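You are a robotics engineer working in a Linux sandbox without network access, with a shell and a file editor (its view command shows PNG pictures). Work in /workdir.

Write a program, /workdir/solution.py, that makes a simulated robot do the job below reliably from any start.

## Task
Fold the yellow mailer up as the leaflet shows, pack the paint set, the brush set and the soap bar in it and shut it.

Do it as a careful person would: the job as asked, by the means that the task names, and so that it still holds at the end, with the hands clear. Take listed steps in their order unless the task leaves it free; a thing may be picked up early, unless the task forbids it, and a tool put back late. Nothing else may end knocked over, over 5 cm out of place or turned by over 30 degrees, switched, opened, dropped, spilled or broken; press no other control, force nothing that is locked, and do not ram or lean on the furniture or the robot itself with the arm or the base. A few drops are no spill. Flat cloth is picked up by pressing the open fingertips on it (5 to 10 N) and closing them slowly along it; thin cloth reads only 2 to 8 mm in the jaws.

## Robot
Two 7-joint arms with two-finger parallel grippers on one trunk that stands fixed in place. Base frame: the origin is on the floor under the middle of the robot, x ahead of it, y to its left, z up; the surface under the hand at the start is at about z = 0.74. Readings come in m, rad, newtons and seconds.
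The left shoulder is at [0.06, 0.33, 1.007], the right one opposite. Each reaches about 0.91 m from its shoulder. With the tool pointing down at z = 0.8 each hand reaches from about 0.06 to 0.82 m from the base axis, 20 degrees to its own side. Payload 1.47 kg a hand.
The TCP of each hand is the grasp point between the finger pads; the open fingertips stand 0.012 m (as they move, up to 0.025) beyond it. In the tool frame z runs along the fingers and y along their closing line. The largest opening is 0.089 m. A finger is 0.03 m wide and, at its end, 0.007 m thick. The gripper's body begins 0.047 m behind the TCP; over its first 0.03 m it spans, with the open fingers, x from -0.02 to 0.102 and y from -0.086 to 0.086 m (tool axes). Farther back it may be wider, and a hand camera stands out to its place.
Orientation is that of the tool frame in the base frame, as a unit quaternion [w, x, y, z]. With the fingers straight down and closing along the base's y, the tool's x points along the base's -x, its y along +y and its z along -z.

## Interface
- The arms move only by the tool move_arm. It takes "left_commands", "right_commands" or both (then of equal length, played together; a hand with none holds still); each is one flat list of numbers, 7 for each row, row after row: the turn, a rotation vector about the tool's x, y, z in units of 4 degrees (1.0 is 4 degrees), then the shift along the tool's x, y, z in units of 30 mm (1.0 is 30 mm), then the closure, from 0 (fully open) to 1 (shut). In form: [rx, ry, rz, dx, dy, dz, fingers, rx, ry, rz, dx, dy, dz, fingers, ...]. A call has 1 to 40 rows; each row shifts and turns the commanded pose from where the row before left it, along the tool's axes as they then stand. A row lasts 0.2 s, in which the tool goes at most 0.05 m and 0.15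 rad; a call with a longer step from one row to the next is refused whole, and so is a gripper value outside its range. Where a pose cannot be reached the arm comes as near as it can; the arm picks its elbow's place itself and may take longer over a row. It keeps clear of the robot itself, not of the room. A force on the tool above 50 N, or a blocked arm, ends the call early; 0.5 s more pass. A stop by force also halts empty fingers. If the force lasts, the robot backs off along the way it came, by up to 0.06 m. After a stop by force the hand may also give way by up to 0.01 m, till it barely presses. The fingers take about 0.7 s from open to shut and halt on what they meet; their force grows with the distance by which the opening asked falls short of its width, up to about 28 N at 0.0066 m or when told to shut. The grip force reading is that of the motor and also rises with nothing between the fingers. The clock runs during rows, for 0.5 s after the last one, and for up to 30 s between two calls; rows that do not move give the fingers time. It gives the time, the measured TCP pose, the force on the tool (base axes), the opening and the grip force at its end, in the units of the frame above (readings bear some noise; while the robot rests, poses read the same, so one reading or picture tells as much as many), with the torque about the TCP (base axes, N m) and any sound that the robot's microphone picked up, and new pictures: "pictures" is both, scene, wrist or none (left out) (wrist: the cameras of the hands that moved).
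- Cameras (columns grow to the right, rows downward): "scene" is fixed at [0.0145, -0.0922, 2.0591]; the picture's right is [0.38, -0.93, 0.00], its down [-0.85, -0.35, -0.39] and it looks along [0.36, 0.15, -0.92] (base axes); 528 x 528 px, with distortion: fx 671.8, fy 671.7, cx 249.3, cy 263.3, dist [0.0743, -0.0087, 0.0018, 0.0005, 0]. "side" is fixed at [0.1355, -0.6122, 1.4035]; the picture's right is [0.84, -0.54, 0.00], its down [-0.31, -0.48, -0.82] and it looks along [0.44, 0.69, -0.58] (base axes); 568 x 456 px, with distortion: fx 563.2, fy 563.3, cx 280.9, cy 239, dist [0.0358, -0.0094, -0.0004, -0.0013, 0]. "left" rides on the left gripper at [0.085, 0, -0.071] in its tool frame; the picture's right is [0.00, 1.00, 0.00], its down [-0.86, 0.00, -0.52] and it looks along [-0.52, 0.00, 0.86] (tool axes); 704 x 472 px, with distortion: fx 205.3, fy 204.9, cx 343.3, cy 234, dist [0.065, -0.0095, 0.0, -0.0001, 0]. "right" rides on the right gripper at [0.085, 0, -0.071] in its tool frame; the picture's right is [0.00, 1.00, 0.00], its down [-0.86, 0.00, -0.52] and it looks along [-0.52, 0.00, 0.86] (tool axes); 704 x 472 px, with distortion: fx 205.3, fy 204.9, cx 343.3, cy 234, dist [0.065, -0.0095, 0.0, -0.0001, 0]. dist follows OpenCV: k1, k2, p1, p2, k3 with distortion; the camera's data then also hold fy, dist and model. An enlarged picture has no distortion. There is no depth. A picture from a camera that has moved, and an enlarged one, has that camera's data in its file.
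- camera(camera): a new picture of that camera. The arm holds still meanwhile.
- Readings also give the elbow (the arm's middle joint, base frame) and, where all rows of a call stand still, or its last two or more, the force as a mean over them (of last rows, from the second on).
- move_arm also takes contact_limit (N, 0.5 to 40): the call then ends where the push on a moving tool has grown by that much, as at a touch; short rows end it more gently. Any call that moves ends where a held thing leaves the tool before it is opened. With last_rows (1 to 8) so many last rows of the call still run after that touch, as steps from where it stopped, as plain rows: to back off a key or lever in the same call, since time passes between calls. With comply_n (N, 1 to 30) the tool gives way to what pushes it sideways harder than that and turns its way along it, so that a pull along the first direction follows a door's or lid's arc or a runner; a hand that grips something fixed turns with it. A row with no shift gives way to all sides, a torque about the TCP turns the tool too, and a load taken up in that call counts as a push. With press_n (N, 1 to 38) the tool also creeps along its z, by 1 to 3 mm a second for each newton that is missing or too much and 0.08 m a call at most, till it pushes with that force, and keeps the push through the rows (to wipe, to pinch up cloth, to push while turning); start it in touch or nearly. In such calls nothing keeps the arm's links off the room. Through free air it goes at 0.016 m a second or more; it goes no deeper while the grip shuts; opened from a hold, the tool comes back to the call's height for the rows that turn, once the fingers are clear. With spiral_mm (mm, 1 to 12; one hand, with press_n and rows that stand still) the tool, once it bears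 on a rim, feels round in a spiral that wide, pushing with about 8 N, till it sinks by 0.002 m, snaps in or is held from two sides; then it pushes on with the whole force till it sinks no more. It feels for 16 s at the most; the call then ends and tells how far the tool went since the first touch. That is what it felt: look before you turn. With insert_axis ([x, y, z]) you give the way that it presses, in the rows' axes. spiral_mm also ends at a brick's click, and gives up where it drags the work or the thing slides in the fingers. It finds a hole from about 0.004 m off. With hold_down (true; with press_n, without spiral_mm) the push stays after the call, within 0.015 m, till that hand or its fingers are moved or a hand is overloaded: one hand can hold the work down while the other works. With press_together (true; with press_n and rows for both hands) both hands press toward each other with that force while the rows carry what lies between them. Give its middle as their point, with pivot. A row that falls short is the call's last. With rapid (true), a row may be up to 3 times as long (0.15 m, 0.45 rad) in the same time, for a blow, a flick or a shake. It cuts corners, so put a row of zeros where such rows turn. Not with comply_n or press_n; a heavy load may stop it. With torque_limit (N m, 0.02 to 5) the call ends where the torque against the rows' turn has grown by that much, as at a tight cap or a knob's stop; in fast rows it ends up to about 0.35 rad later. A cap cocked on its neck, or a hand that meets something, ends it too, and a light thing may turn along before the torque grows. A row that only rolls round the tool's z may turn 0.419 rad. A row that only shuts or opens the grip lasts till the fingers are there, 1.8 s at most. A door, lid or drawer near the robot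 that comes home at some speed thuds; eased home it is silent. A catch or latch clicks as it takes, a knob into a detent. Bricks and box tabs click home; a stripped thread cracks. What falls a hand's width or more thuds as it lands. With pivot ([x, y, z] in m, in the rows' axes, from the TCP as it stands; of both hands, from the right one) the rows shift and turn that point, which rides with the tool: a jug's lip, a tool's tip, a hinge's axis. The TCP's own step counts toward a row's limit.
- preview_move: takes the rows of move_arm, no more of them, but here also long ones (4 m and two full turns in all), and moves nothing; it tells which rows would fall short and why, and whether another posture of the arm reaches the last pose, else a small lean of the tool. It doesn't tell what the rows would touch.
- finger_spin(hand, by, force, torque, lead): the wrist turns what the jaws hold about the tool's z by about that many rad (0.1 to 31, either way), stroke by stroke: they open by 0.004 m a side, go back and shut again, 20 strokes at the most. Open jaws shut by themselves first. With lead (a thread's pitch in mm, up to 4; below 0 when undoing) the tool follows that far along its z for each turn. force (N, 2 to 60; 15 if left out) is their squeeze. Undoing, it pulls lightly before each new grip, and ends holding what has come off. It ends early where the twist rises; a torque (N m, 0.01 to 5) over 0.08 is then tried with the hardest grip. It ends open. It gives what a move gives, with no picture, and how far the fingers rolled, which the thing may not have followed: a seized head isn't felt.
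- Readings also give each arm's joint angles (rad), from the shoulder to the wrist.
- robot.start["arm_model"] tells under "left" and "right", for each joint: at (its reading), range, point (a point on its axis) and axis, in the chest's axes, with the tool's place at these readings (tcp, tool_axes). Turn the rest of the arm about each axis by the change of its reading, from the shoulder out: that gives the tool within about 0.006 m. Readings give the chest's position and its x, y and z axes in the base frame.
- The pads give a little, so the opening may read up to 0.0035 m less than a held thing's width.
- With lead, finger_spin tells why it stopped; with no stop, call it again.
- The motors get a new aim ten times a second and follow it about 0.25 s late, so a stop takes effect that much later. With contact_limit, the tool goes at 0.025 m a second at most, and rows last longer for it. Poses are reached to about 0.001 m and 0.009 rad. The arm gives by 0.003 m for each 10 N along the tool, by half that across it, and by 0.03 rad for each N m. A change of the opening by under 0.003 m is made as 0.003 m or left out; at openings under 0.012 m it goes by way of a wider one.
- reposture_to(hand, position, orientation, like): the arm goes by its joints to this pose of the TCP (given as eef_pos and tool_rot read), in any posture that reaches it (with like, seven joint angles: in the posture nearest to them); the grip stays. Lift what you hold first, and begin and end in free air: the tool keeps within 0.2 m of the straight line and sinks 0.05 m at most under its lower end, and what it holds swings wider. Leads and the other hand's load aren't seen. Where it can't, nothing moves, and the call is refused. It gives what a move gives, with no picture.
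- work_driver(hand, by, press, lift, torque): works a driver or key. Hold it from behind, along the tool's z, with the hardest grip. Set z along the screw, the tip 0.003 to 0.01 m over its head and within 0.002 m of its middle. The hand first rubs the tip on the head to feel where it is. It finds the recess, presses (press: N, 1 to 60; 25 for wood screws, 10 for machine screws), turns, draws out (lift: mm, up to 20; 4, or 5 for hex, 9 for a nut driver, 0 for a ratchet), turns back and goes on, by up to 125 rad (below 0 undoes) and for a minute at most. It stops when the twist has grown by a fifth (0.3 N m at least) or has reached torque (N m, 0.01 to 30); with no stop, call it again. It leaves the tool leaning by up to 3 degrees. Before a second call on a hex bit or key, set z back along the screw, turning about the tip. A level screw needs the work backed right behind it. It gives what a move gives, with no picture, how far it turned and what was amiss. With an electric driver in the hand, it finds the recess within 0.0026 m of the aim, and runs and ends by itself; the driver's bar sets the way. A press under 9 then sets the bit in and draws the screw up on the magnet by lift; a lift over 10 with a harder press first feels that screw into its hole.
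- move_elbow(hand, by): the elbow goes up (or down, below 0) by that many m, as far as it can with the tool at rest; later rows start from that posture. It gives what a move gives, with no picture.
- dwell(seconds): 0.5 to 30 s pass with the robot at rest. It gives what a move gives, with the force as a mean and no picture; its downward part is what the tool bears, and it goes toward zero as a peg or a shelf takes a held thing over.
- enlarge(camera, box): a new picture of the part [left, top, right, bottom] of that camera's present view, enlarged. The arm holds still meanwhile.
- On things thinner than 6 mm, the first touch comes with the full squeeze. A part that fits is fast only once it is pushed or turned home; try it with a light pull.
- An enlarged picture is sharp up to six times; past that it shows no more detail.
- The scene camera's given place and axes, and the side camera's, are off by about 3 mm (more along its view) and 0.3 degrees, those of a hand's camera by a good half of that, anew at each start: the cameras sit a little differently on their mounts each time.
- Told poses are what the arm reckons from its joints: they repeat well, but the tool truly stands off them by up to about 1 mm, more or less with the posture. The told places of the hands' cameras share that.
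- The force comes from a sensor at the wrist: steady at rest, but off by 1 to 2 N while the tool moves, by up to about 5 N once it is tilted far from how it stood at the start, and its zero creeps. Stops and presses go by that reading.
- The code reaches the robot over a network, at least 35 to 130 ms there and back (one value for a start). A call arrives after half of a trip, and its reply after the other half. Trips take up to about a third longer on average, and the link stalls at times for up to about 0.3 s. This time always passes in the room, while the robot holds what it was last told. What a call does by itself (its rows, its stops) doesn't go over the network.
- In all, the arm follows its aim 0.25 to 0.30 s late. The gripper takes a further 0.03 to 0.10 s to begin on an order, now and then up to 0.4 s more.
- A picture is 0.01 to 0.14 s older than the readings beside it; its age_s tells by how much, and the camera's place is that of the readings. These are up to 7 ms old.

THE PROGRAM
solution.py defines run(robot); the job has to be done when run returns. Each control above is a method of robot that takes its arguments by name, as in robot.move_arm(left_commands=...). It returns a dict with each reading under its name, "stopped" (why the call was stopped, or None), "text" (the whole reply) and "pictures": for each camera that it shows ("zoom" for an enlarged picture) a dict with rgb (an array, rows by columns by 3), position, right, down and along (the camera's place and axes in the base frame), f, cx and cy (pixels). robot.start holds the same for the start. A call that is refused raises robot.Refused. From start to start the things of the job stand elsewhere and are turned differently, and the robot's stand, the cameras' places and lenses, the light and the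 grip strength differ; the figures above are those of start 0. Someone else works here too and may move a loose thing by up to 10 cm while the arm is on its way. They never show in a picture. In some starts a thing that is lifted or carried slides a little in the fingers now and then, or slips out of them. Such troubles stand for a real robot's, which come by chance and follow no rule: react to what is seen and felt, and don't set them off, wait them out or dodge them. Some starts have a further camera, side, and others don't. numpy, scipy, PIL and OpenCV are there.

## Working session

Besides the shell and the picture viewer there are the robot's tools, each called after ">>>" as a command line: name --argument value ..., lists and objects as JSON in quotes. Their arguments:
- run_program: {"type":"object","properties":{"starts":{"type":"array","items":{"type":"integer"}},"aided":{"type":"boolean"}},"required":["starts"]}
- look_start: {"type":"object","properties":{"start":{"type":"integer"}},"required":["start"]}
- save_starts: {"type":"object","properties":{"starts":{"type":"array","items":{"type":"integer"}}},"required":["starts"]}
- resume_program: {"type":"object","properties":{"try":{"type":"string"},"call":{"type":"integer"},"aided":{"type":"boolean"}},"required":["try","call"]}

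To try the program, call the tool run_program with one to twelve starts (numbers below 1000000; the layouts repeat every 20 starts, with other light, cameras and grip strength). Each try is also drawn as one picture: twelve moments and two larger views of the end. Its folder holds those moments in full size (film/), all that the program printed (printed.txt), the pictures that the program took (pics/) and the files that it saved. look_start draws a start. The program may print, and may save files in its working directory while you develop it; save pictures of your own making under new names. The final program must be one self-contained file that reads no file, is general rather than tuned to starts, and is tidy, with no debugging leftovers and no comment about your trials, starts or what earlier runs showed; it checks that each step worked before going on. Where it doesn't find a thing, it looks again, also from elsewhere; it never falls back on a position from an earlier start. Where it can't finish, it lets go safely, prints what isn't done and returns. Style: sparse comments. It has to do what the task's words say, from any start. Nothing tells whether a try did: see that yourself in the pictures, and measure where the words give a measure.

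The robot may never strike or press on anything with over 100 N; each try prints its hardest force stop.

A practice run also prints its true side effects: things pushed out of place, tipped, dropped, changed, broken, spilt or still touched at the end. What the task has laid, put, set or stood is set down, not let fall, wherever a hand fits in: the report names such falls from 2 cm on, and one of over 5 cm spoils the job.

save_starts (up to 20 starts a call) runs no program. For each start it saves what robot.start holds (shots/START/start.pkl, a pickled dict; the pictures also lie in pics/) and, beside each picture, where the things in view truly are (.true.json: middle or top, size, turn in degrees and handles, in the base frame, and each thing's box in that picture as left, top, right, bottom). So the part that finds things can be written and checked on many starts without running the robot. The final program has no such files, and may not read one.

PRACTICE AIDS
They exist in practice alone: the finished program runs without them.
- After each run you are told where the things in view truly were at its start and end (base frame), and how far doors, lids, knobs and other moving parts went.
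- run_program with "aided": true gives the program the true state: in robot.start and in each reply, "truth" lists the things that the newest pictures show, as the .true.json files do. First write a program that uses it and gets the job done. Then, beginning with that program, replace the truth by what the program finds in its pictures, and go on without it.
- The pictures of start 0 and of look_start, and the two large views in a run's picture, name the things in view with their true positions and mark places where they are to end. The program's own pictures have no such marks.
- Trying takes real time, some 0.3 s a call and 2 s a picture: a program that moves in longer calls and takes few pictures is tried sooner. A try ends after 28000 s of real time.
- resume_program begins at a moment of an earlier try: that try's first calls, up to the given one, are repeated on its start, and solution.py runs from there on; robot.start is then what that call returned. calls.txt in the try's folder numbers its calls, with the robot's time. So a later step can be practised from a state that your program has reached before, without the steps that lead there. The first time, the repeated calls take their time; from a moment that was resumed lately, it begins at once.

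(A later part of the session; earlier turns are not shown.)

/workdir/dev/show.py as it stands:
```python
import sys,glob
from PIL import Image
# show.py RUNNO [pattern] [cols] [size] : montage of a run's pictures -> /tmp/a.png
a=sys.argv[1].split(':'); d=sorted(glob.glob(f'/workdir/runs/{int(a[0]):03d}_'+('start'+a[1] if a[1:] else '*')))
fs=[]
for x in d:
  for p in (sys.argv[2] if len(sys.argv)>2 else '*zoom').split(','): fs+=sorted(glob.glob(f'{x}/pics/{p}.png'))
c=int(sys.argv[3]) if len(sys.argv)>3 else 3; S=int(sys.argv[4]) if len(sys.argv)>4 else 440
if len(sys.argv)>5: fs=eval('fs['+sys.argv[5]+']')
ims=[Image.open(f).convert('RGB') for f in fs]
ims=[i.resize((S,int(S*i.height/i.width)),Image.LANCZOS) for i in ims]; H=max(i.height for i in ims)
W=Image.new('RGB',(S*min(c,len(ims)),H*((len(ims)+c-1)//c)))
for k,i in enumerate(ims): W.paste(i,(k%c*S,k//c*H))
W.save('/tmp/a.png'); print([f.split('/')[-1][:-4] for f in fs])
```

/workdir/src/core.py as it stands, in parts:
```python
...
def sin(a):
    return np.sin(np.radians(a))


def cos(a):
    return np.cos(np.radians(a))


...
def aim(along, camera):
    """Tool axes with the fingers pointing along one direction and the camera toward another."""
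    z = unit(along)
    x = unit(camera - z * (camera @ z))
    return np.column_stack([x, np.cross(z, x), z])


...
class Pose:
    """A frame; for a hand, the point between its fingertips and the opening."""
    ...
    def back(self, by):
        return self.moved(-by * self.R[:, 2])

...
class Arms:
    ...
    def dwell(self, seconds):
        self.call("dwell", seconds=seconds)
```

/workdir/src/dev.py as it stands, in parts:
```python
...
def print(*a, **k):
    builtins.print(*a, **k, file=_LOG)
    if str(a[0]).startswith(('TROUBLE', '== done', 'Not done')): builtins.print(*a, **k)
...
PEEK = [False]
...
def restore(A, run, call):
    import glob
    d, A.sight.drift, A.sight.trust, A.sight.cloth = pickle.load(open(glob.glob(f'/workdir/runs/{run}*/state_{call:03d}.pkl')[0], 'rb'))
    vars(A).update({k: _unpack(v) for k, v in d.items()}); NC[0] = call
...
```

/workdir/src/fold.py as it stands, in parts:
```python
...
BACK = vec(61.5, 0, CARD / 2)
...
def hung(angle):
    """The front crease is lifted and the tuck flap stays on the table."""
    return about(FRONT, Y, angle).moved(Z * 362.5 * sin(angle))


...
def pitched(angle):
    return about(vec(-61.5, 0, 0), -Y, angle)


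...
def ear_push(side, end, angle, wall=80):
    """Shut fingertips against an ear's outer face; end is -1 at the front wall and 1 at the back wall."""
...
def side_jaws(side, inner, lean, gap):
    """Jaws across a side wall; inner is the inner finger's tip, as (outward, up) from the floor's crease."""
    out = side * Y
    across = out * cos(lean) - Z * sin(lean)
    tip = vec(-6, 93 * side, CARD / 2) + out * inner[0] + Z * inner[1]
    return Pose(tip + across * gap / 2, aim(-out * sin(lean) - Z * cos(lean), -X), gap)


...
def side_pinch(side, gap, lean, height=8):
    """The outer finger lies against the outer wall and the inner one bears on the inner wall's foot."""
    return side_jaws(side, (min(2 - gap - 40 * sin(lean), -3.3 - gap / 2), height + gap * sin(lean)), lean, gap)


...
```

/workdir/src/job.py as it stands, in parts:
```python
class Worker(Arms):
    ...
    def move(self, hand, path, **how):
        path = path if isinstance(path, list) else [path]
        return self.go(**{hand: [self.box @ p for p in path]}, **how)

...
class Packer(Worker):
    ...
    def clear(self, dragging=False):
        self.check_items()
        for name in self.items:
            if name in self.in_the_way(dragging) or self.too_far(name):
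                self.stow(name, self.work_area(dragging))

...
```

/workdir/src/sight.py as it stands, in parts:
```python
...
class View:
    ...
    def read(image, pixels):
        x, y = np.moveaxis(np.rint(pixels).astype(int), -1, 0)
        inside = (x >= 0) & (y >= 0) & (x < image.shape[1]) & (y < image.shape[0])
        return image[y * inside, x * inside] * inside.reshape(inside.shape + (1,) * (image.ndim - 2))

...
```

```bash
cd /workdir && dev/log | cut -c1-250
```

```text
#### runs/055_start18
   pinched #168 r [ -6.5 -90.    9.6] g9.2 F[ 0.1 -0.9  2.9] l [ 2.9 94.  46.2] g27.2 F[-0.6  0.5  8.4] [521.   1.   0.] front:90.5 lbe:86.6 lfe:84.2 rbe:89.6 rfe:89.6 ri:109.4 ro:90.0 rt:70.7 TAB v86.5 z2.8
   h8 l-6 #171 r [ -6.1 -92.7  10.2] g14.0 F[ 0.4  2.3 -0.1] [521.   0.   0.] front:90.5 lbe:86.6 lfe:84.1 rbe:89.6 rfe:89.6 ri:102.3 ro:89.8 rt:78.0 TAB v86.5 z2.0
 #172 SOUND heard: click, click
   h5 l-11 #174 r [ -5.9 -93.6   8.9] g15.9 F[-1.6 -0.5  4.9] [521.   0.   0.] front:90.5 lbe:86.5 lfe:83.9 rbe:90.0 rfe:90.0 ri:100.4 ro:90.4 rt:79.9 TAB v86.4 z1.7
 #175 t360 r [514.8 -92.8   4.5] e[ 0.2 -0.2  2.4] a0.3 F[0.6 1.3 1.3] g13.6 stopped in row 9 (right hand): the held thing left the tool; the commanded pose is now the measured one
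   h0 l-6 #178 r [ -5.6 -92.3   4. ] g13.6 F[-1.4  0.3  5.7] [522.   0.   0.] front:90.5 lbe:86.4 lfe:83.8 rbe:89.6 rfe:89.6 ri:100.1 ro:89.7 rt:80.2 TAB v86.4 z1.7
   h4 l-2 #181 r [ -6.2 -92.8   4.9] g13.6 F[0.1 1.2 0.1] [522.  -1.   0.] front:90.5 lbe:85.8 lfe:83.1 rbe:89.6 rfe:89.6 ri:99.0 ro:89.7 rt:80.3 TAB v85.3 z1.7
   h4 l-9 #184 r [ -6.4 -92.4   5.6] g14.9 F[-0.5 -1.7  0.1] [522.   0.   0.] front:90.6 lbe:86.7 lfe:84.1 rbe:90.0 rfe:90.0 ri:98.9 ro:90.4 rt:81.1 TAB v86.1 z1.5
   h3 l-2 #187 r [ -6.2 -92.1   4.4] g13.6 F[-0.1  1.5 -0.2] [522.   0.   0.] front:90.6 lbe:86.8 lfe:84.0 rbe:89.6 rfe:89.6 ri:98.0 ro:89.6 rt:81.6 TAB v85.6 z1.6
   h3 l-9 #190 r [ -5.8 -92.    5. ] g15.2 F[-0.3 -1.8  1.2] [522.   1.   0.] front:90.7 lbe:86.9 lfe:84.3 rbe:90.0 rfe:90.0 ri:97.5 ro:90.4 rt:82.0 TAB v85.5 z1.4
```

```bash
cd /workdir && ./mk <<'E'
def trial(A):
    restore(A, '053_start18', 181); PEEK[0] = True
    self = A; hand = 'right'; side = -1
    self.dwell(1); self.note('pinched', hand)
    for height in (12, 4):
        self.move(hand, side_jaws(side, (-8, height), -2, 12.5), speed=20, rest=2); self.note(f'h{height}', hand)
    for height, lean in ((4, -5), (4, -8), (4, -11), (4, -2), (4, -11)):
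        self.move(hand, side_jaws(side, (-7, height), lean, 12.5), spin=3, rest=1); self.note(f'h{height} l{lean}', hand)
    self.move(hand, side_pinch(side, 0, 0), rest=3); self.note('pinched', hand)
    self.move(hand, side_jaws(side, (-7, 8), -6, 14), spin=3, rest=1); self.note('eased', hand)
    self.move(hand, side_jaws(side, (-7, 5), -11, 14), spin=3, rest=1); self.note('leaned', hand)
E
```

```text
(no output)
```

>>> resume_program --try "053_start18" --call 181 --aided true

```text
start 18: the program ran to its end; ended at 385 s after 34 calls; force stops 0; side effects: kit box left front ear is still touched; kit box left back ear is still touched; kit box right side is still touched; kit box right inner is still touched; kit box left dust is still touched; picture: runs/056_start18/film.png
truly, at the start (base frame, m): yellow mailer middle [0.354, 0.093, 0.741], turned -93.0 degrees; paint set middle [0.39, 0.465, 0.749], turned 149.0 degrees; yellow mailer inside top [0.358, 0.093, 0.743], turned -93.0 degrees; brush set middle [0.336, -0.245, 0.748], turned -72.0 degrees; soap bar middle [0.651, 0.383, 0.749], turned 110.0 degrees; yellow mailer right back ear middle [0.44, -0.028, 0.741], turned to 0.0 degrees (shut 90.0, open 0.0); yellow mailer left inner wall middle [0.363, 0.287, 0.741], turned to 0.0 degrees (shut 90.0, open 0.0); yellow mailer right lid wing middle [0.534, -0.021, 0.741], turned to 0.0 degrees (shut 90.0, open 0.0); yellow mailer left wall top middle [0.362, 0.253, 0.741], turned to 0.0 degrees (shut 90.0, open 0.0); yellow mailer right outer wall middle [0.348, -0.032, 0.741], turned to 0.0 degrees (shut 90.0, open 0.0); yellow mailer back wall middle [0.447, 0.089, 0.741], turned to -0.0 degrees (shut 90.0, open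 0.0); yellow mailer right wall top middle [0.346, -0.066, 0.741], turned to 0.0 degrees (shut 90.0, open 0.0); yellow mailer left outer wall middle [0.36, 0.218, 0.741], turned to 0.0 degrees (shut 90.0, open 0.0); yellow mailer lid middle [0.538, 0.084, 0.741], turned to -0.0 degrees (shut 90.0, open 0.0); yellow mailer right inner wall middle [0.344, -0.101, 0.741], turned to 0.0 degrees (shut 90.0, open 0.0); yellow mailer left back ear middle [0.451, 0.206, 0.741], turned to 0.0 degrees (shut 90.0, open 0.0)
truly, at the end (base frame, m): yellow mailer middle [0.524, 0.0, 0.741], turned -90.0 degrees; paint set middle [0.39, 0.465, 0.749], turned 149.0 degrees; yellow mailer inside top [0.528, 0.0, 0.743], turned -90.0 degrees; brush set middle [0.524, -0.41, 0.748], turned 0.0 degrees; soap bar middle [0.651, 0.383, 0.749], turned 110.0 degrees; yellow mailer right inner wall middle [0.525, -0.087, 0.774], turned to 93.9 degrees (shut 90.0, open 0.0); yellow mailer right outer wall middle [0.525, -0.093, 0.773], turned to 90.4 degrees (shut 90.0, open 0.0); yellow mailer right front ear middle [0.491, -0.09, 0.771], turned to 90.0 degrees (shut 90.0, open 0.0); yellow mailer right wall top middle [0.525, -0.089, 0.805], turned to 86.5 degrees (shut 90.0, open 0.0); yellow mailer left front ear middle [0.49, 0.095, 0.771], turned to 79.9 degrees (shut 90.0, open 0.0); yellow mailer left back ear middle [0.559, 0.094, 0.772], turned to 82.1 degrees (shut 90.0, open 0.0); yellow mailer left lid wing middle [0.588, 0.106, 0.865], turned to -0.2 degrees (shut 90.0, open 0.0); yellow mailer left outer wall middle [0.524, 0.125, 0.742], turned to 0.6 degrees (shut 90.0, open 0.0); yellow mailer left wall top middle [0.524, 0.16, 0.742], turned to -0.0 degrees (shut 90.0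, open 0.0); yellow mailer front wall middle [0.463, 0.0, 0.773], turned to 90.4 degrees (shut 90.0, open 0.0); yellow mailer back wall middle [0.586, 0.0, 0.773], turned to 89.5 degrees (shut 90.0, open 0.0)
truly, parts that move: yellow mailer right back ear turns from 90 (shut) to 0 (open) degrees: 0 at the start, 0 to 0 on the way, 0 at the end; yellow mailer left inner wall turns from 90 (shut) to 0 (open) degrees: 0 at the start, 0 to 0 on the way, 0 at the end; yellow mailer right lid wing turns from 90 (shut) to 0 (open) degrees: 0 at the start, 0 to 0 on the way, 0 at the end; yellow mailer left wall top turns from 90 (shut) to 0 (open) degrees: 0 at the start, -0.1 to 0 on the way, -0 at the end; yellow mailer right outer wall turns from 90 (shut) to 0 (open) degrees: 0 at the start, 0 to 90.4 on the way, 90.4 at the end; yellow mailer back wall turns from 90 (shut) to 0 (open) degrees: -0 at the start, -0 to 89.6 on the way, 89.5 at the end; yellow mailer right wall top turns from 90 (shut) to 0 (open) degrees: 0 at the start, 0 to 86.5 on the way, 86.5 at the end; yellow mailer left outer wall turns from 90 (shut) to 0 (open) degrees: 0 at the start, 0 to 1.6 on the way, 0.6 at the end
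```

```bash
cd /workdir && dev/log | sed 's/\[5.*ri:/ri:/' | cut -c1-250
```

```text
#### runs/056_start18
   pinched #184 r [ -6.5 -89.    9.3] g9.2 F[-2.2 -1.6  5.8] ri:99.2 ro:89.9 rt:81.2 TAB v86.5 z1.6
   h12 #187 r [ -7.  -90.5  13.1] g12.8 F[ 0.5  2.1 -0.3] ri:97.9 ro:89.6 rt:81.3 TAB v85.2 z1.6
   h4 #190 r [ -6.9 -90.4   5.1] g12.8 F[-0.3  0.7  0.3] ri:97.0 ro:89.6 rt:82.6 TAB v85.6 z1.5
   h4 l-5 #193 r [ -6.9 -92.    5.2] g12.8 F[-0.5  0.3  0.1] ri:96.2 ro:89.6 rt:83.7 TAB v85.9 z1.3
   h4 l-8 #196 r [ -6.7 -91.4   6.4] g14.0 F[-1.3  0.1  0.7] ri:95.6 ro:90.4 rt:84.8 TAB v86.5 z1.1
   h4 l-11 #199 r [ -6.4 -92.    7.3] g15.2 F[-0.5 -2.   2.3] ri:95.6 ro:90.4 rt:84.8 TAB v86.5 z1.1
 #200 t371 r [513.4 -92.1   5.5] e[-0.7  0.2 -0. ] a0.1 F[-0.2  1.4 -0.2] g11.2 stopped in row 15 (right hand): the held thing left the tool; the commanded pose is now the measured one
   h4 l-2 #203 r [ -5.2 -91.8   5.8] g11.2 F[-0.1  0.9  0.3] ri:95.0 ro:89.6 rt:85.0 TAB v86.0 z1.2
   h4 l-11 #206 r [ -4.5 -91.9   7.7] g15.2 F[-0.3 -2.1  2.6] ri:94.8 ro:90.4 rt:85.6 TAB v86.5 z1.0
   pinched #209 r [ -5.4 -89.8   9.3] g9.2 F[-0.5  0.1 -3. ] ri:94.9 ro:89.6 rt:85.5 TAB v86.5 z1.1
   eased #212 r [ -5.3 -92.   10.8] g14.0 F[0.4 1.4 0. ] ri:94.0 ro:89.6 rt:85.6 TAB v85.6 z1.1
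   leaned #215 r [ -5.4 -93.5   9.4] g15.9 F[-0.9 -2.6  4. ] ri:93.9 ro:90.4 rt:86.5 TAB v86.5 z0.9
```

```bash
cd /workdir
cat /tmp/m.py | head -70; dev/log 052:12 | sed -n '/== 2/,/== 3/p' | cut -c1-200; dev/log 052:13 | sed -n '/== 2/,/== 3/p' | cut -c1-200; ls runs/052_start12/pics | awk -F_ '$1>95 && $1<125' | grep png | tr '\n' ' '
```

```text
import sys; sys.path.insert(0,'/workdir/dev')
import model as M
exec(open('/workdir/src/core.py').read()+open('/workdir/src/fold.py').read())
== 2 ('raise_back', ()) #93 t190 37:28
 #95 t198 l [577.9 168.5  87.2] e[-0.7  0.8 11.5] a0.4 F[ 2.3  0.3 -1.9] g49.6 stopped in row 17 (left hand): the arm was blocked (hand on something outside); the commanded pose is now the 
raise back: stopped in row 17 (left hand): the arm was blocked (hand on something outside); the commanded pose is now the measured one
  MISHAP #95 l [577.9 168.5  87.2] g49.6 F[ 2.3  0.3 -1.9] [-0.2  1.1 -0.   1.4  1.3  1.9 -0.5] r [400.7 -41.2 207.4] g2.9 F[-0.8  0.  -0.4] [-1.4 -0.1  2.   2.   0.2  1.3  2.1]
   truly front:70 soap bar [628. 465.   9.] paint set [507. 473.   9.] brush set [ 519. -410.    8.]
 #101 SOUND heard: thud
 #105 reposture right [ 0.1 -0.3 -0.5  2.3  0.4  1.4  1.1]
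  look #108 0.95 [429.1 -10.1   1.8] err [ 0.1 -1.1 -0.2]  
  look #112 0.96 [429.2 -10.7   1.7] err [ 0.2 -1.7 -0.3]  front:70/81
 #132 reposture left [ 0.1 -0.3 -0.5  2.3  0.4  1.4  1.1]
  look #135 0.97 [511.   -0.2  -0.5] err [ 1.  -2.2  0.5]  
== 3 ('fold_ears', ('left',)) #135 t297 40:53
== 2 ('raise_back', ()) #122 t244 38:33
 #124 t252 l [532.5 172.   82.5] e[-0.3  1.2  6.8] a0.2 F[-0.3  0.2  0. ] g50.3 stopped in row 17 (left hand): the arm was blocked; the commanded pose is now the measured one
raise back: stopped in row 17 (left hand): the arm was blocked; the commanded pose is now the measured one
  MISHAP #124 l [532.5 172.   82.5] g50.3 F[-0.3  0.2  0. ] [-0.3  1.   0.   1.6  1.2  1.9 -0.6] r [356.3 -40.2 208.3] g3.0 F[ 0.5  0.3 -0.3] [-0.6 -0.2  1.2  2.1  0.3  1.3  2.1]
   truly front:70 soap bar [595. 381.   9.] paint set [495. 432.   9.] brush set [ 524. -411.    8.]
 #128 SOUND heard: thud
 #134 reposture right [ 0.1 -0.3 -0.5  2.3  0.4  1.4  1.1]
  look #137 0.90 [384.1  -8.9   1.6] err [ 1.1 -0.9 -0.4]  
  look #141 0.94 [384.1  -9.5   1.5] err [ 1.1 -1.5 -0.5]  front:70/81
 #155 l q [-1.44  1.6   1.07  2.64  0.03  0.13 -3.05]
 #161 reposture left [ 0.1 -0.3 -0.5  2.3  0.4  1.4  1.1]
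  look #164 0.96 [413.1  -1.3  -0.4] err [ 1.1 -1.3 -0.4]  rbe:-1/2
== 3 ('fold_ears', ('left',)) #164 t345 41:36
111_scene.png 112_left.png 113_right.png 116_scene.png 117_left.png 118_right.png 
```

```bash
cd /workdir && cat dev/model.py | cut -c1-220; python3 dev/show.py 052:12 '111_scene,112_left,113_right' 3 600
```

```text
import pickle, numpy as np, cv2
from scipy.spatial.transform import Rotation as Rot
from scipy.optimize import least_squares
exec(open('/workdir/dev/lib.py').read())
def rect(u0, u1, v0, v1): return [(u0, v0), (u1, v0), (u1, v1), (u0, v1)]
def blank():
    P = {'floor': (None, None, None, rect(-61.5, 61.5, -93, 93)),
         'front': ('floor', -61.5, (-1, 0), rect(-124.5, -61.5, -90.5, 90.5)),
         'back': ('floor', 61.5, (1, 0), rect(61.5, 124.5, -90.5, 90.5)),
         'lid': ('back', 124.5, (1, 0), rect(124.5, 244, -82.7, 82.7)),
         'tuck': ('lid', 244, (1, 0), [(244, -77.2), (281, -77.2), (295, -71.3), (301, -57.2), (301, 57.2), (295, 71.3), (281, 77.2), (244, 77.2)])}
    ear = [(65, 90.3), (122, 90.3), (120, 122), (106.5, 147), (65, 147)]
    wing = [(128, 82.7), (238, 82.7), (218.5, 135.5), (178, 135.5), (160, 121), (141, 107), (130.5, 92)]
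    for n, k in (('L', 1), ('R', -1)):
        m = lambda q, j=1: [(j * u, k * v) for u, v in q]
        P['fear' + n] = ('front', 90.3 * k, (0, k), m(ear, -1)); P['bear' + n] = ('back', 90.3 * k, (0, k), m(ear))
        P['outer' + n] = ('floor', 93 * k, (0, k), m(rect(-62.8, 62.8, 93, 156)))
        P['top' + n] = ('outer' + n, 156 * k, (0, k), m(rect(-60, 60, 156, 163)))
        P['inner' + n] = ('top' + n, 163 * k, (0, k), m([(-58.5, 163), (58.5, 163), (55.5, 225), (-55.5, 225)]))
        P['wing' + n] = ('lid', 82.7 * k, (0, k), m(wing))
    return P
BL = blank()
def fold(a):
    T = {}; out = {}
    for n, (par, at, o, poly) in BL.items():
        M = np.eye(4)
        if par:
            o = np.array([*o, 0.]); h = np.abs(o) * at + [0, 0, 1.3]; R = Rot.from_rotvec(np.cross(o, [0, 0, 1]) * np.radians(a.get(n, 0))).as_matrix()
            M[:3, :3] = R; M[:3, 3] = h - R @ h; M = T[par] @ M
        T[n] = M; out[n] = np.array([(u, v, 1.3) for u, v in poly]) @ M[:3, :3].T + M[:3, 3]
    return T, out
def samples(step=3):
    S = {}
    for n, (_, _, _, poly) in BL.items():
        q = np.array(poly, 'f4'); lo, hi = q.min(0), q.max(0)
        G = [(u, v) for u in np.arange(lo[0], hi[0], step) for v in np.arange(lo[1], hi[1], step) if cv2.pointPolygonTest(q, (float(u), float(v)), False) >= 0]
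        for p0, p1 in zip(q, np.roll(q, -1, 0)): G += [tuple(p0 + (p1 - p0) * t) for t in np.linspace(0, 1, int(np.linalg.norm(p1 - p0) / 2) + 2)]
        S[n] = np.array([(u, v, 1.3) for u, v in G])
    return S
SM = samples()
def gripper(gap):
    """boxes in the frame of the midpoint between the tips (mm)"""
    t = tipz(1 - gap / 88.7); h = gap / 2; B = {}
    for k in (1, -1):
        y = lambda a, b: sorted((k * a, k * b))
        B[f'pad{k}'] = (-16, 16, *y(h, h + 7), -40, 0); B[f'rib{k}'] = (-8, 8, *y(h + 7, h + 14), -44, -8)
        B[f'link{k}'] = (-16, 16, *y(h, (h + 14 + 52 + h * .77) / 2), -61, -44); B[f'knuck{k}'] = (-20, 20, *y(min(h, 20), 52 + h * .77), -70 - t - 15, -61)
    B['body'] = (-27, 27, -52, 52, -t - 100, -t - 47); B['body2'] = (-38, 38, -45, 45, -t - 160, -t - 100)
    B['wrist'] = (-48, 48, -48, 48, -t - 280, -t - 160)
    B['cam'] = (75, 107, -16, 16, -t - 100, -t - 66); B['stalk'] = (35, 95, -12, 12, -t - 130, -t - 95); B['box'] = (-60, -35, -25, 25, -t - 122, -t - 82)
    return B
def corners(b): return np.array([(x, y, z) for x in b[0:2] for y in b[2:4] for z in b[4:6]])
def sdist(b, Q):
    lo = np.array(b[0::2]); hi = np.array(b[1::2]); d = np.maximum(lo - Q, Q - hi)
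    return np.linalg.norm(np.maximum(d, 0), axis=1) + np.minimum(d.max(1), 0)
def clear(tip, R, gap, a, M=np.eye(4), lim=12, skip=()):
    """clearances of gripper parts from panels and table; tip in mm, M moves the mailer"""
    T, _ = fold(a); res = []
    for g, b in gripper(gap).items():
        z = (corners(b) @ R.T + tip)[:, 2].min()
        res.append((z, g, 'table'))
        for n, S in SM.items():
            W = M @ T[n]; res.append((sdist(b, (S @ W[:3, :3].T + W[:3, 3] - tip) @ R).min() - 1.3, g, n))
    return ' '.join(f'{g}/{n}:{d:.0f}' for d, g, n in sorted(res) if d < lim and not any(g.startswith(s) for s in skip))
def between(t1, R1, g1, t2, R2, g2):
    best = (1e9,)
    for n2, b2 in gripper(g2).items():
        Q = np.stack(np.meshgrid(*[np.linspace(b2[2 * i], b2[2 * i + 1], 6) for i in range(3)]), -1).reshape(-1, 3) @ R2.T + t2
        for n1, b1 in gripper(g1).items(): best = min(best, (round(sdist(b1, (Q - t1) @ R1).min()), n1, n2))
    return best
AM = pickle.load(open('/workdir/shots/0/start.pkl', 'rb'))['arm_model']
def fk(h, q):
    m = AM[h]; R = np.eye(3); p = np.zeros(3); pts = []
    for a, c, d in zip(m['axis'], m['point'], q - np.array(m['at'])):
        pts.append(R @ c + p); Q = Rot.from_rotvec(np.array(a) / np.linalg.norm(a) * d).as_matrix(); p = p + R @ (c - Q @ c); R = R @ Q
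    return R @ m['tcp'] + p + [0, 0, 1.007], R @ np.array(m['tool_axes']).T, np.array(pts) + [0, 0, 1.007]
def ik(h, p, R, q0=None):
    m = AM[h]; q0 = np.array(m['at']) if q0 is None else q0; lo, hi = np.array(m['range']).T
    def f(q):
        P, Q, _ = fk(h, q); return np.r_[P - p, .2 * Rot.from_matrix(Q @ R.T).as_rotvec(), .002 * (q - q0)]
    r = least_squares(f, np.clip(q0, lo + 1e-3, hi - 1e-3), bounds=(lo, hi), max_nfev=60)
    return r.x, np.linalg.norm(r.fun[:6]) * 1e3
def hom(R=np.eye(3), about=(0, 0, 0), shift=(0, 0, 0)):
    M = np.eye(4); M[:3, :3] = R; M[:3, 3] = np.array(about) - R @ about + shift; return M
['111_scene', '112_left', '113_right']
```

View /tmp/a.png

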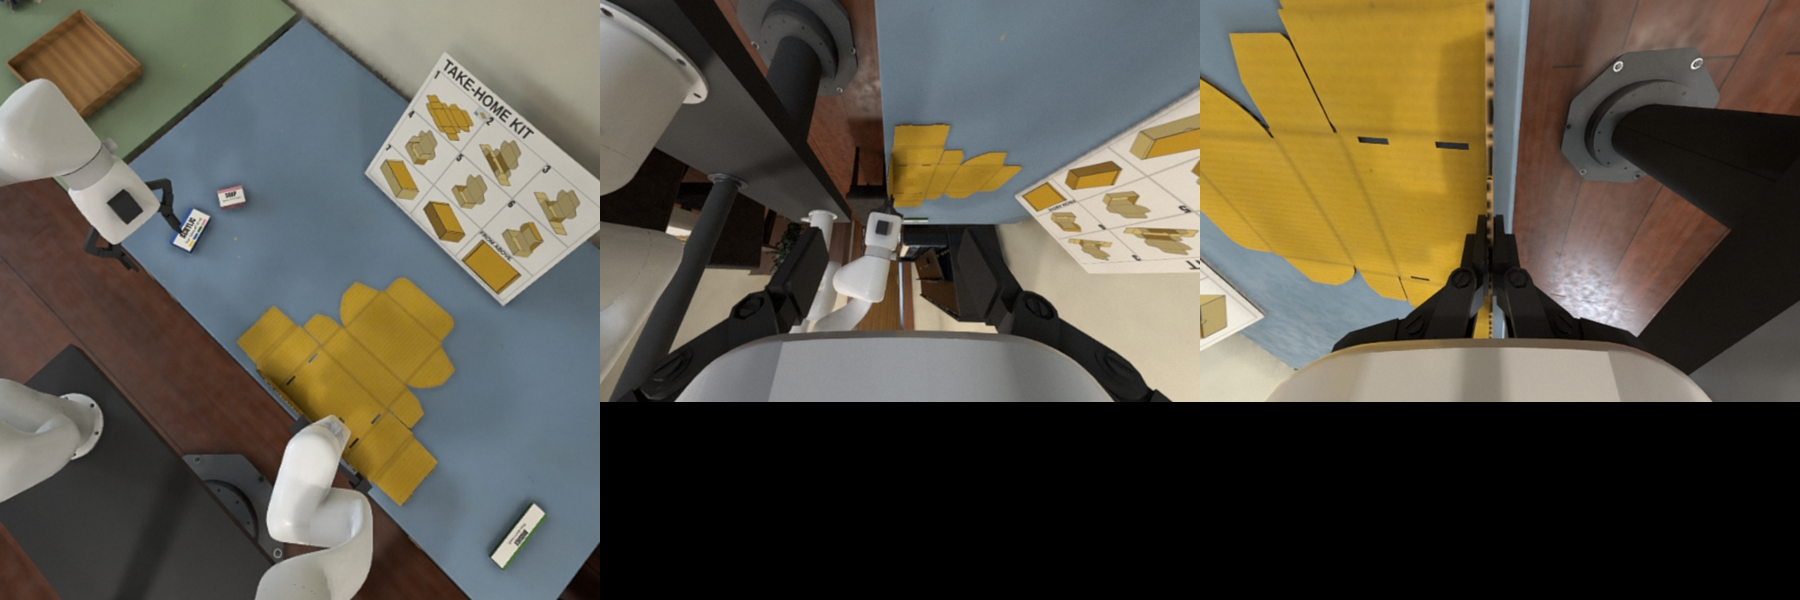

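```bash
cd /workdir && cat > /tmp/c.py <<'E'
exec(open('/tmp/m.py').read())
def bg(angle,g,gap=0):
    up = X * cos(angle) + Z * sin(angle)
    return Pose(BACK + up * 57 + Y * 77, aim(-Y * cos(g) - up * sin(g), up), gap)
def H(P):
    m=np.eye(4); m[:3,:3]=P.R; m[:3,3]=P.p; return m
for g,h in ((14,28),(9,33),(7,33)):
    print('gamma',g,'hang',h)
    def show(t,B,p,a,gap):
        w=B@p; print('  ',t,'wrist z %.0f'%w.back(271).p[2],M.clear(w.p,w.R,gap,a,H(B),16,('pad','rib')))
    show('appr',hung(h),bg(0,g).back(85),{'front':70},50)
    show('at',hung(h),bg(0,g),{'front':70},50)
    for a in (22,12,0):
        b=(h-a)*78/h; show(f'down{a}',hung(a),bg(b,g),{'front':76,'back':b},3)
    for b in (100,120,136): show(f'b{b}',pitched((b-78)*.15),bg(b,g),{'front':80,'back':b},3)
    show('leave',pitched(0),bg(88,g).back(50),{'front':80,'back':80},40)
E
python3 /tmp/c.py
```

```text
gamma 14 hang 28
   appr wrist z 47 wrist/table:-21 knuck-1/table:-7 body2/table:-0 cam/table:1 body/table:5 stalk/table:6 link-1/table:14
   at wrist z 56 wrist/table:-12 knuck-1/table:3 body/bearL:4 cam/wingL:6 body2/table:9 cam/table:10 body/wingL:11 body/table:15 stalk/table:16
   down22 wrist z 80 link-1/bearL:0 link1/bearL:0 knuck-1/bearL:3 knuck1/bearL:3 link-1/wingL:4 link1/wingL:4 body/bearL:5 cam/wingL:8 knuck-1/wingL:11 knuck1/wingL:11 body/wingL:12
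   down12 wrist z 117 link1/bearL:0 link-1/bearL:0 knuck1/bearL:3 knuck-1/bearL:3 link1/wingL:4 link-1/wingL:4 body/bearL:5 cam/wingL:8 knuck1/wingL:11 knuck-1/wingL:11 body/wingL:12
   down0 wrist z 121 link1/bearL:0 link-1/bearL:0 knuck1/bearL:3 knuck-1/bearL:3 link-1/wingL:4 link1/wingL:4 body/bearL:5 cam/wingL:8 knuck-1/wingL:11 knuck1/wingL:11 body/wingL:12
   b100 wrist z 128 link1/bearL:0 link-1/bearL:0 knuck1/bearL:3 knuck-1/bearL:3 link1/wingL:4 link-1/wingL:4 body/bearL:5 cam/wingL:8 knuck1/wingL:11 knuck-1/wingL:11 body/wingL:12
   b120 wrist z 114 link1/bearL:0 link-1/bearL:0 knuck1/bearL:3 knuck-1/bearL:3 link1/wingL:4 link-1/wingL:4 body/bearL:5 box/innerL:8 cam/wingL:8 knuck1/wingL:11 knuck-1/wingL:11 body/wingL:12 body/outerL:14 body/topL:15
   b136 wrist z 91 body/topL:-3 body/outerL:-3 body/innerL:-3 knuck1/outerL:-1 box/innerL:-1 knuck1/topL:-0 link-1/bearL:0 link1/bearL:0 knuck1/innerL:1 body2/innerL:2 knuck-1/bearL:3 knuck1/bearL:3 link-1/wingL:4 link1/wingL:4 body/table:5 body/bearL:5 knuck1/table:7 cam/wingL:8 link1/outerL:10 knuck-1/wingL:11 knuck1/wingL:11 body/wingL:12 body2/table:12 wrist/table:13 box/table:14
   leave wrist z 136 
gamma 9 hang 33
   appr wrist z 70 wrist/table:2 cam/table:12 knuck-1/table:14
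   at wrist z 78 body/bearL:1 wrist/table:9 cam/wingL:14
   down22 wrist z 98 link1/bearL:0 knuck1/bearL:0 link-1/bearL:0 knuck-1/bearL:0 body/bearL:3 link1/wingL:8 link-1/wingL:8 cam/wingL:16
   down12 wrist z 112 link1/bearL:0 knuck1/bearL:0 link-1/bearL:0 knuck-1/bearL:0 body/bearL:3 link1/wingL:8 link-1/wingL:8 cam/wingL:16 box/innerL:16
   down0 wrist z 99 link1/bearL:0 knuck1/bearL:0 link-1/bearL:0 knuck-1/bearL:0 body/bearL:3 link1/wingL:8 link-1/wingL:8 box/table:10 box/innerL:14 cam/wingL:16
   b100 wrist z 105 link1/bearL:0 knuck1/bearL:0 link-1/bearL:0 knuck-1/bearL:0 body/bearL:3 link1/wingL:8 link-1/wingL:8 box/innerL:9 cam/wingL:16
   b120 wrist z 95 box/innerL:-0 link1/bearL:0 knuck1/bearL:0 link-1/bearL:0 knuck-1/bearL:0 body/bearL:3 link1/wingL:8 link-1/wingL:8 body/outerL:9 body/topL:9 body2/innerL:10 body/innerL:10 box/table:12 knuck1/outerL:13 knuck1/topL:15 knuck1/innerL:16 cam/wingL:16
   b136 wrist z 77 body/topL:-6 body/outerL:-6 body/innerL:-6 box/innerL:-6 body2/innerL:-5 knuck1/outerL:-4 knuck1/topL:-4 knuck1/innerL:-3 knuck-1/bearL:0 link-1/bearL:0 link1/bearL:0 knuck1/bearL:0 body/table:1 wrist/table:3 body/bearL:3 knuck1/table:4 body2/table:6 link1/outerL:7 link-1/wingL:8 link1/wingL:8 box/table:8 cam/wingL:16
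   leave wrist z 108 
gamma 7 hang 33
   appr wrist z 77 wrist/table:9 cam/table:16
   at wrist z 83 body/bearL:0 box/innerL:13 wrist/table:14
   down22 wrist z 97 link1/bearL:0 knuck1/bearL:0 knuck-1/bearL:0 link-1/bearL:0 body/bearL:2 link1/wingL:9 link-1/wingL:9 box/innerL:13
   down12 wrist z 106 link1/bearL:0 knuck1/bearL:0 link-1/bearL:0 knuck-1/bearL:0 body/bearL:2 link1/wingL:9 link-1/wingL:9 box/innerL:12
   down0 wrist z 89 link1/bearL:0 knuck1/bearL:0 link-1/bearL:0 knuck-1/bearL:0 body/bearL:2 box/table:6 link-1/wingL:9 link1/wingL:9 box/innerL:10
   b100 wrist z 96 link1/bearL:0 knuck1/bearL:0 link-1/bearL:0 knuck-1/bearL:0 body/bearL:2 box/innerL:5 link1/wingL:9 link-1/wingL:9 box/table:13
   b120 wrist z 87 box/innerL:-3 link1/bearL:0 knuck1/bearL:0 link-1/bearL:0 knuck-1/bearL:0 body/bearL:2 body2/innerL:6 body/outerL:7 body/topL:7 body/innerL:8 box/table:8 link1/wingL:9 link-1/wingL:9 knuck1/outerL:11 wrist/table:12 knuck1/topL:12 knuck1/innerL:13 body/table:15 body2/table:16
   b136 wrist z 72 body/topL:-8 box/innerL:-8 body/innerL:-7 body/outerL:-7 body2/innerL:-7 knuck1/outerL:-6 knuck1/topL:-5 knuck1/innerL:-5 wrist/table:-1 body/table:-0 knuck-1/bearL:0 link-1/bearL:0 link1/bearL:0 knuck1/bearL:0 body/bearL:2 knuck1/table:2 body2/table:3 box/table:6 link1/outerL:6 link-1/wingL:9 link1/wingL:9
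   leave wrist z 97 
```

```bash
cd /workdir && cat > /tmp/c.py <<'E'
exec(open('/tmp/m.py').read())
for back in (78,72,68):
  for by in (60,40,20,0):
    w=ear_push(-1,1,-20).back(by); print(back,by,w.p.round(),M.clear(w.p,w.R,0,{'front':84,'back':back,'bearL':84,'fearL':82},np.eye(4),12))
for a in (-20,0,20,40,60,90,120,157):
    w=ear_push(-1,1,a); print(a,w.p.round(),M.clear(w.p,w.R,0,{'front':84,'back':72 if a<10 else 80,'bearL':84,'fearL':82,'bearR':max(a,0)},np.eye(4),8))
E
python3 /tmp/c.py; grep -h "^ #1[0-9][0-9] t.* [lr] \[6" runs/05[012]*/log.txt runs/05[01]*/printed.txt 2>/dev/null | head; grep -c . runs/052_start18/calls.txt; grep -h "back ear turns\|back wall turns" runs/052_start18/*.txt | head -3
```

```text
78 60 [  89. -167.   61.] 
78 40 [  89. -154.   45.] pad1/bearR:11 rib1/bearR:12
78 20 [  89. -142.   29.] rib1/bearR:3 pad1/bearR:9
78 0 [  89. -129.   14.] rib1/bearR:3 pad-1/table:4 pad1/table:4 link1/bearR:7 pad1/bearR:9 box/wingR:12
72 60 [  89. -167.   61.] 
72 40 [  89. -154.   45.] pad1/bearR:7 rib1/bearR:12
72 20 [  89. -142.   29.] rib1/bearR:-2 pad1/bearR:4 pad-1/bearR:11
72 0 [  89. -129.   14.] rib1/bearR:-2 pad-1/table:4 pad1/table:4 pad1/bearR:4 link1/bearR:8 pad-1/bearR:11 box/wingR:12
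68 60 [  89. -167.   61.] 
68 40 [  89. -154.   45.] pad1/bearR:6 pad-1/bearR:11
68 20 [  89. -142.   29.] rib1/bearR:-4 pad1/bearR:1 pad-1/bearR:7
68 0 [  89. -129.   14.] rib1/bearR:-4 pad1/bearR:1 pad-1/table:4 pad1/table:4 pad-1/bearR:7 link1/bearR:9 box/wingR:12
-20 [  89. -129.   14.] rib1/bearR:-2 pad-1/table:4 pad1/table:4 pad1/bearR:4 link1/bearR:8
0 [  75. -135.   16.] pad1/bearR:-5 pad-1/bearR:-4 rib1/bearR:-2 rib-1/bearR:3 pad1/table:6 pad1/outerR:6 pad-1/table:6
20 [  63. -138.   18.] rib1/bearR:-2 pad1/bearR:-0 pad1/outerR:5 pad-1/outerR:6 pad-1/bearR:6 pad1/topR:7 pad1/table:8
40 [  49. -136.   21.] pad1/bearR:0 rib1/bearR:2 pad-1/bearR:5 pad1/outerR:7
60 [  35. -128.   23.] pad1/bearR:1 pad-1/bearR:3 rib1/bearR:7
90 [  20. -104.   26.] pad1/bearR:0 pad-1/bearR:0
120 [ 20. -79.  26.] pad-1/bearR:1 pad1/bearR:3 rib-1/bearR:7
157 [ 41. -52.  22.] knuck-1/wingR:-1 rib-1/bearR:-0 pad-1/bearR:0 body/wingR:3 pad1/bearR:6 knuck-1/lid:6 link-1/bearR:8
262
```

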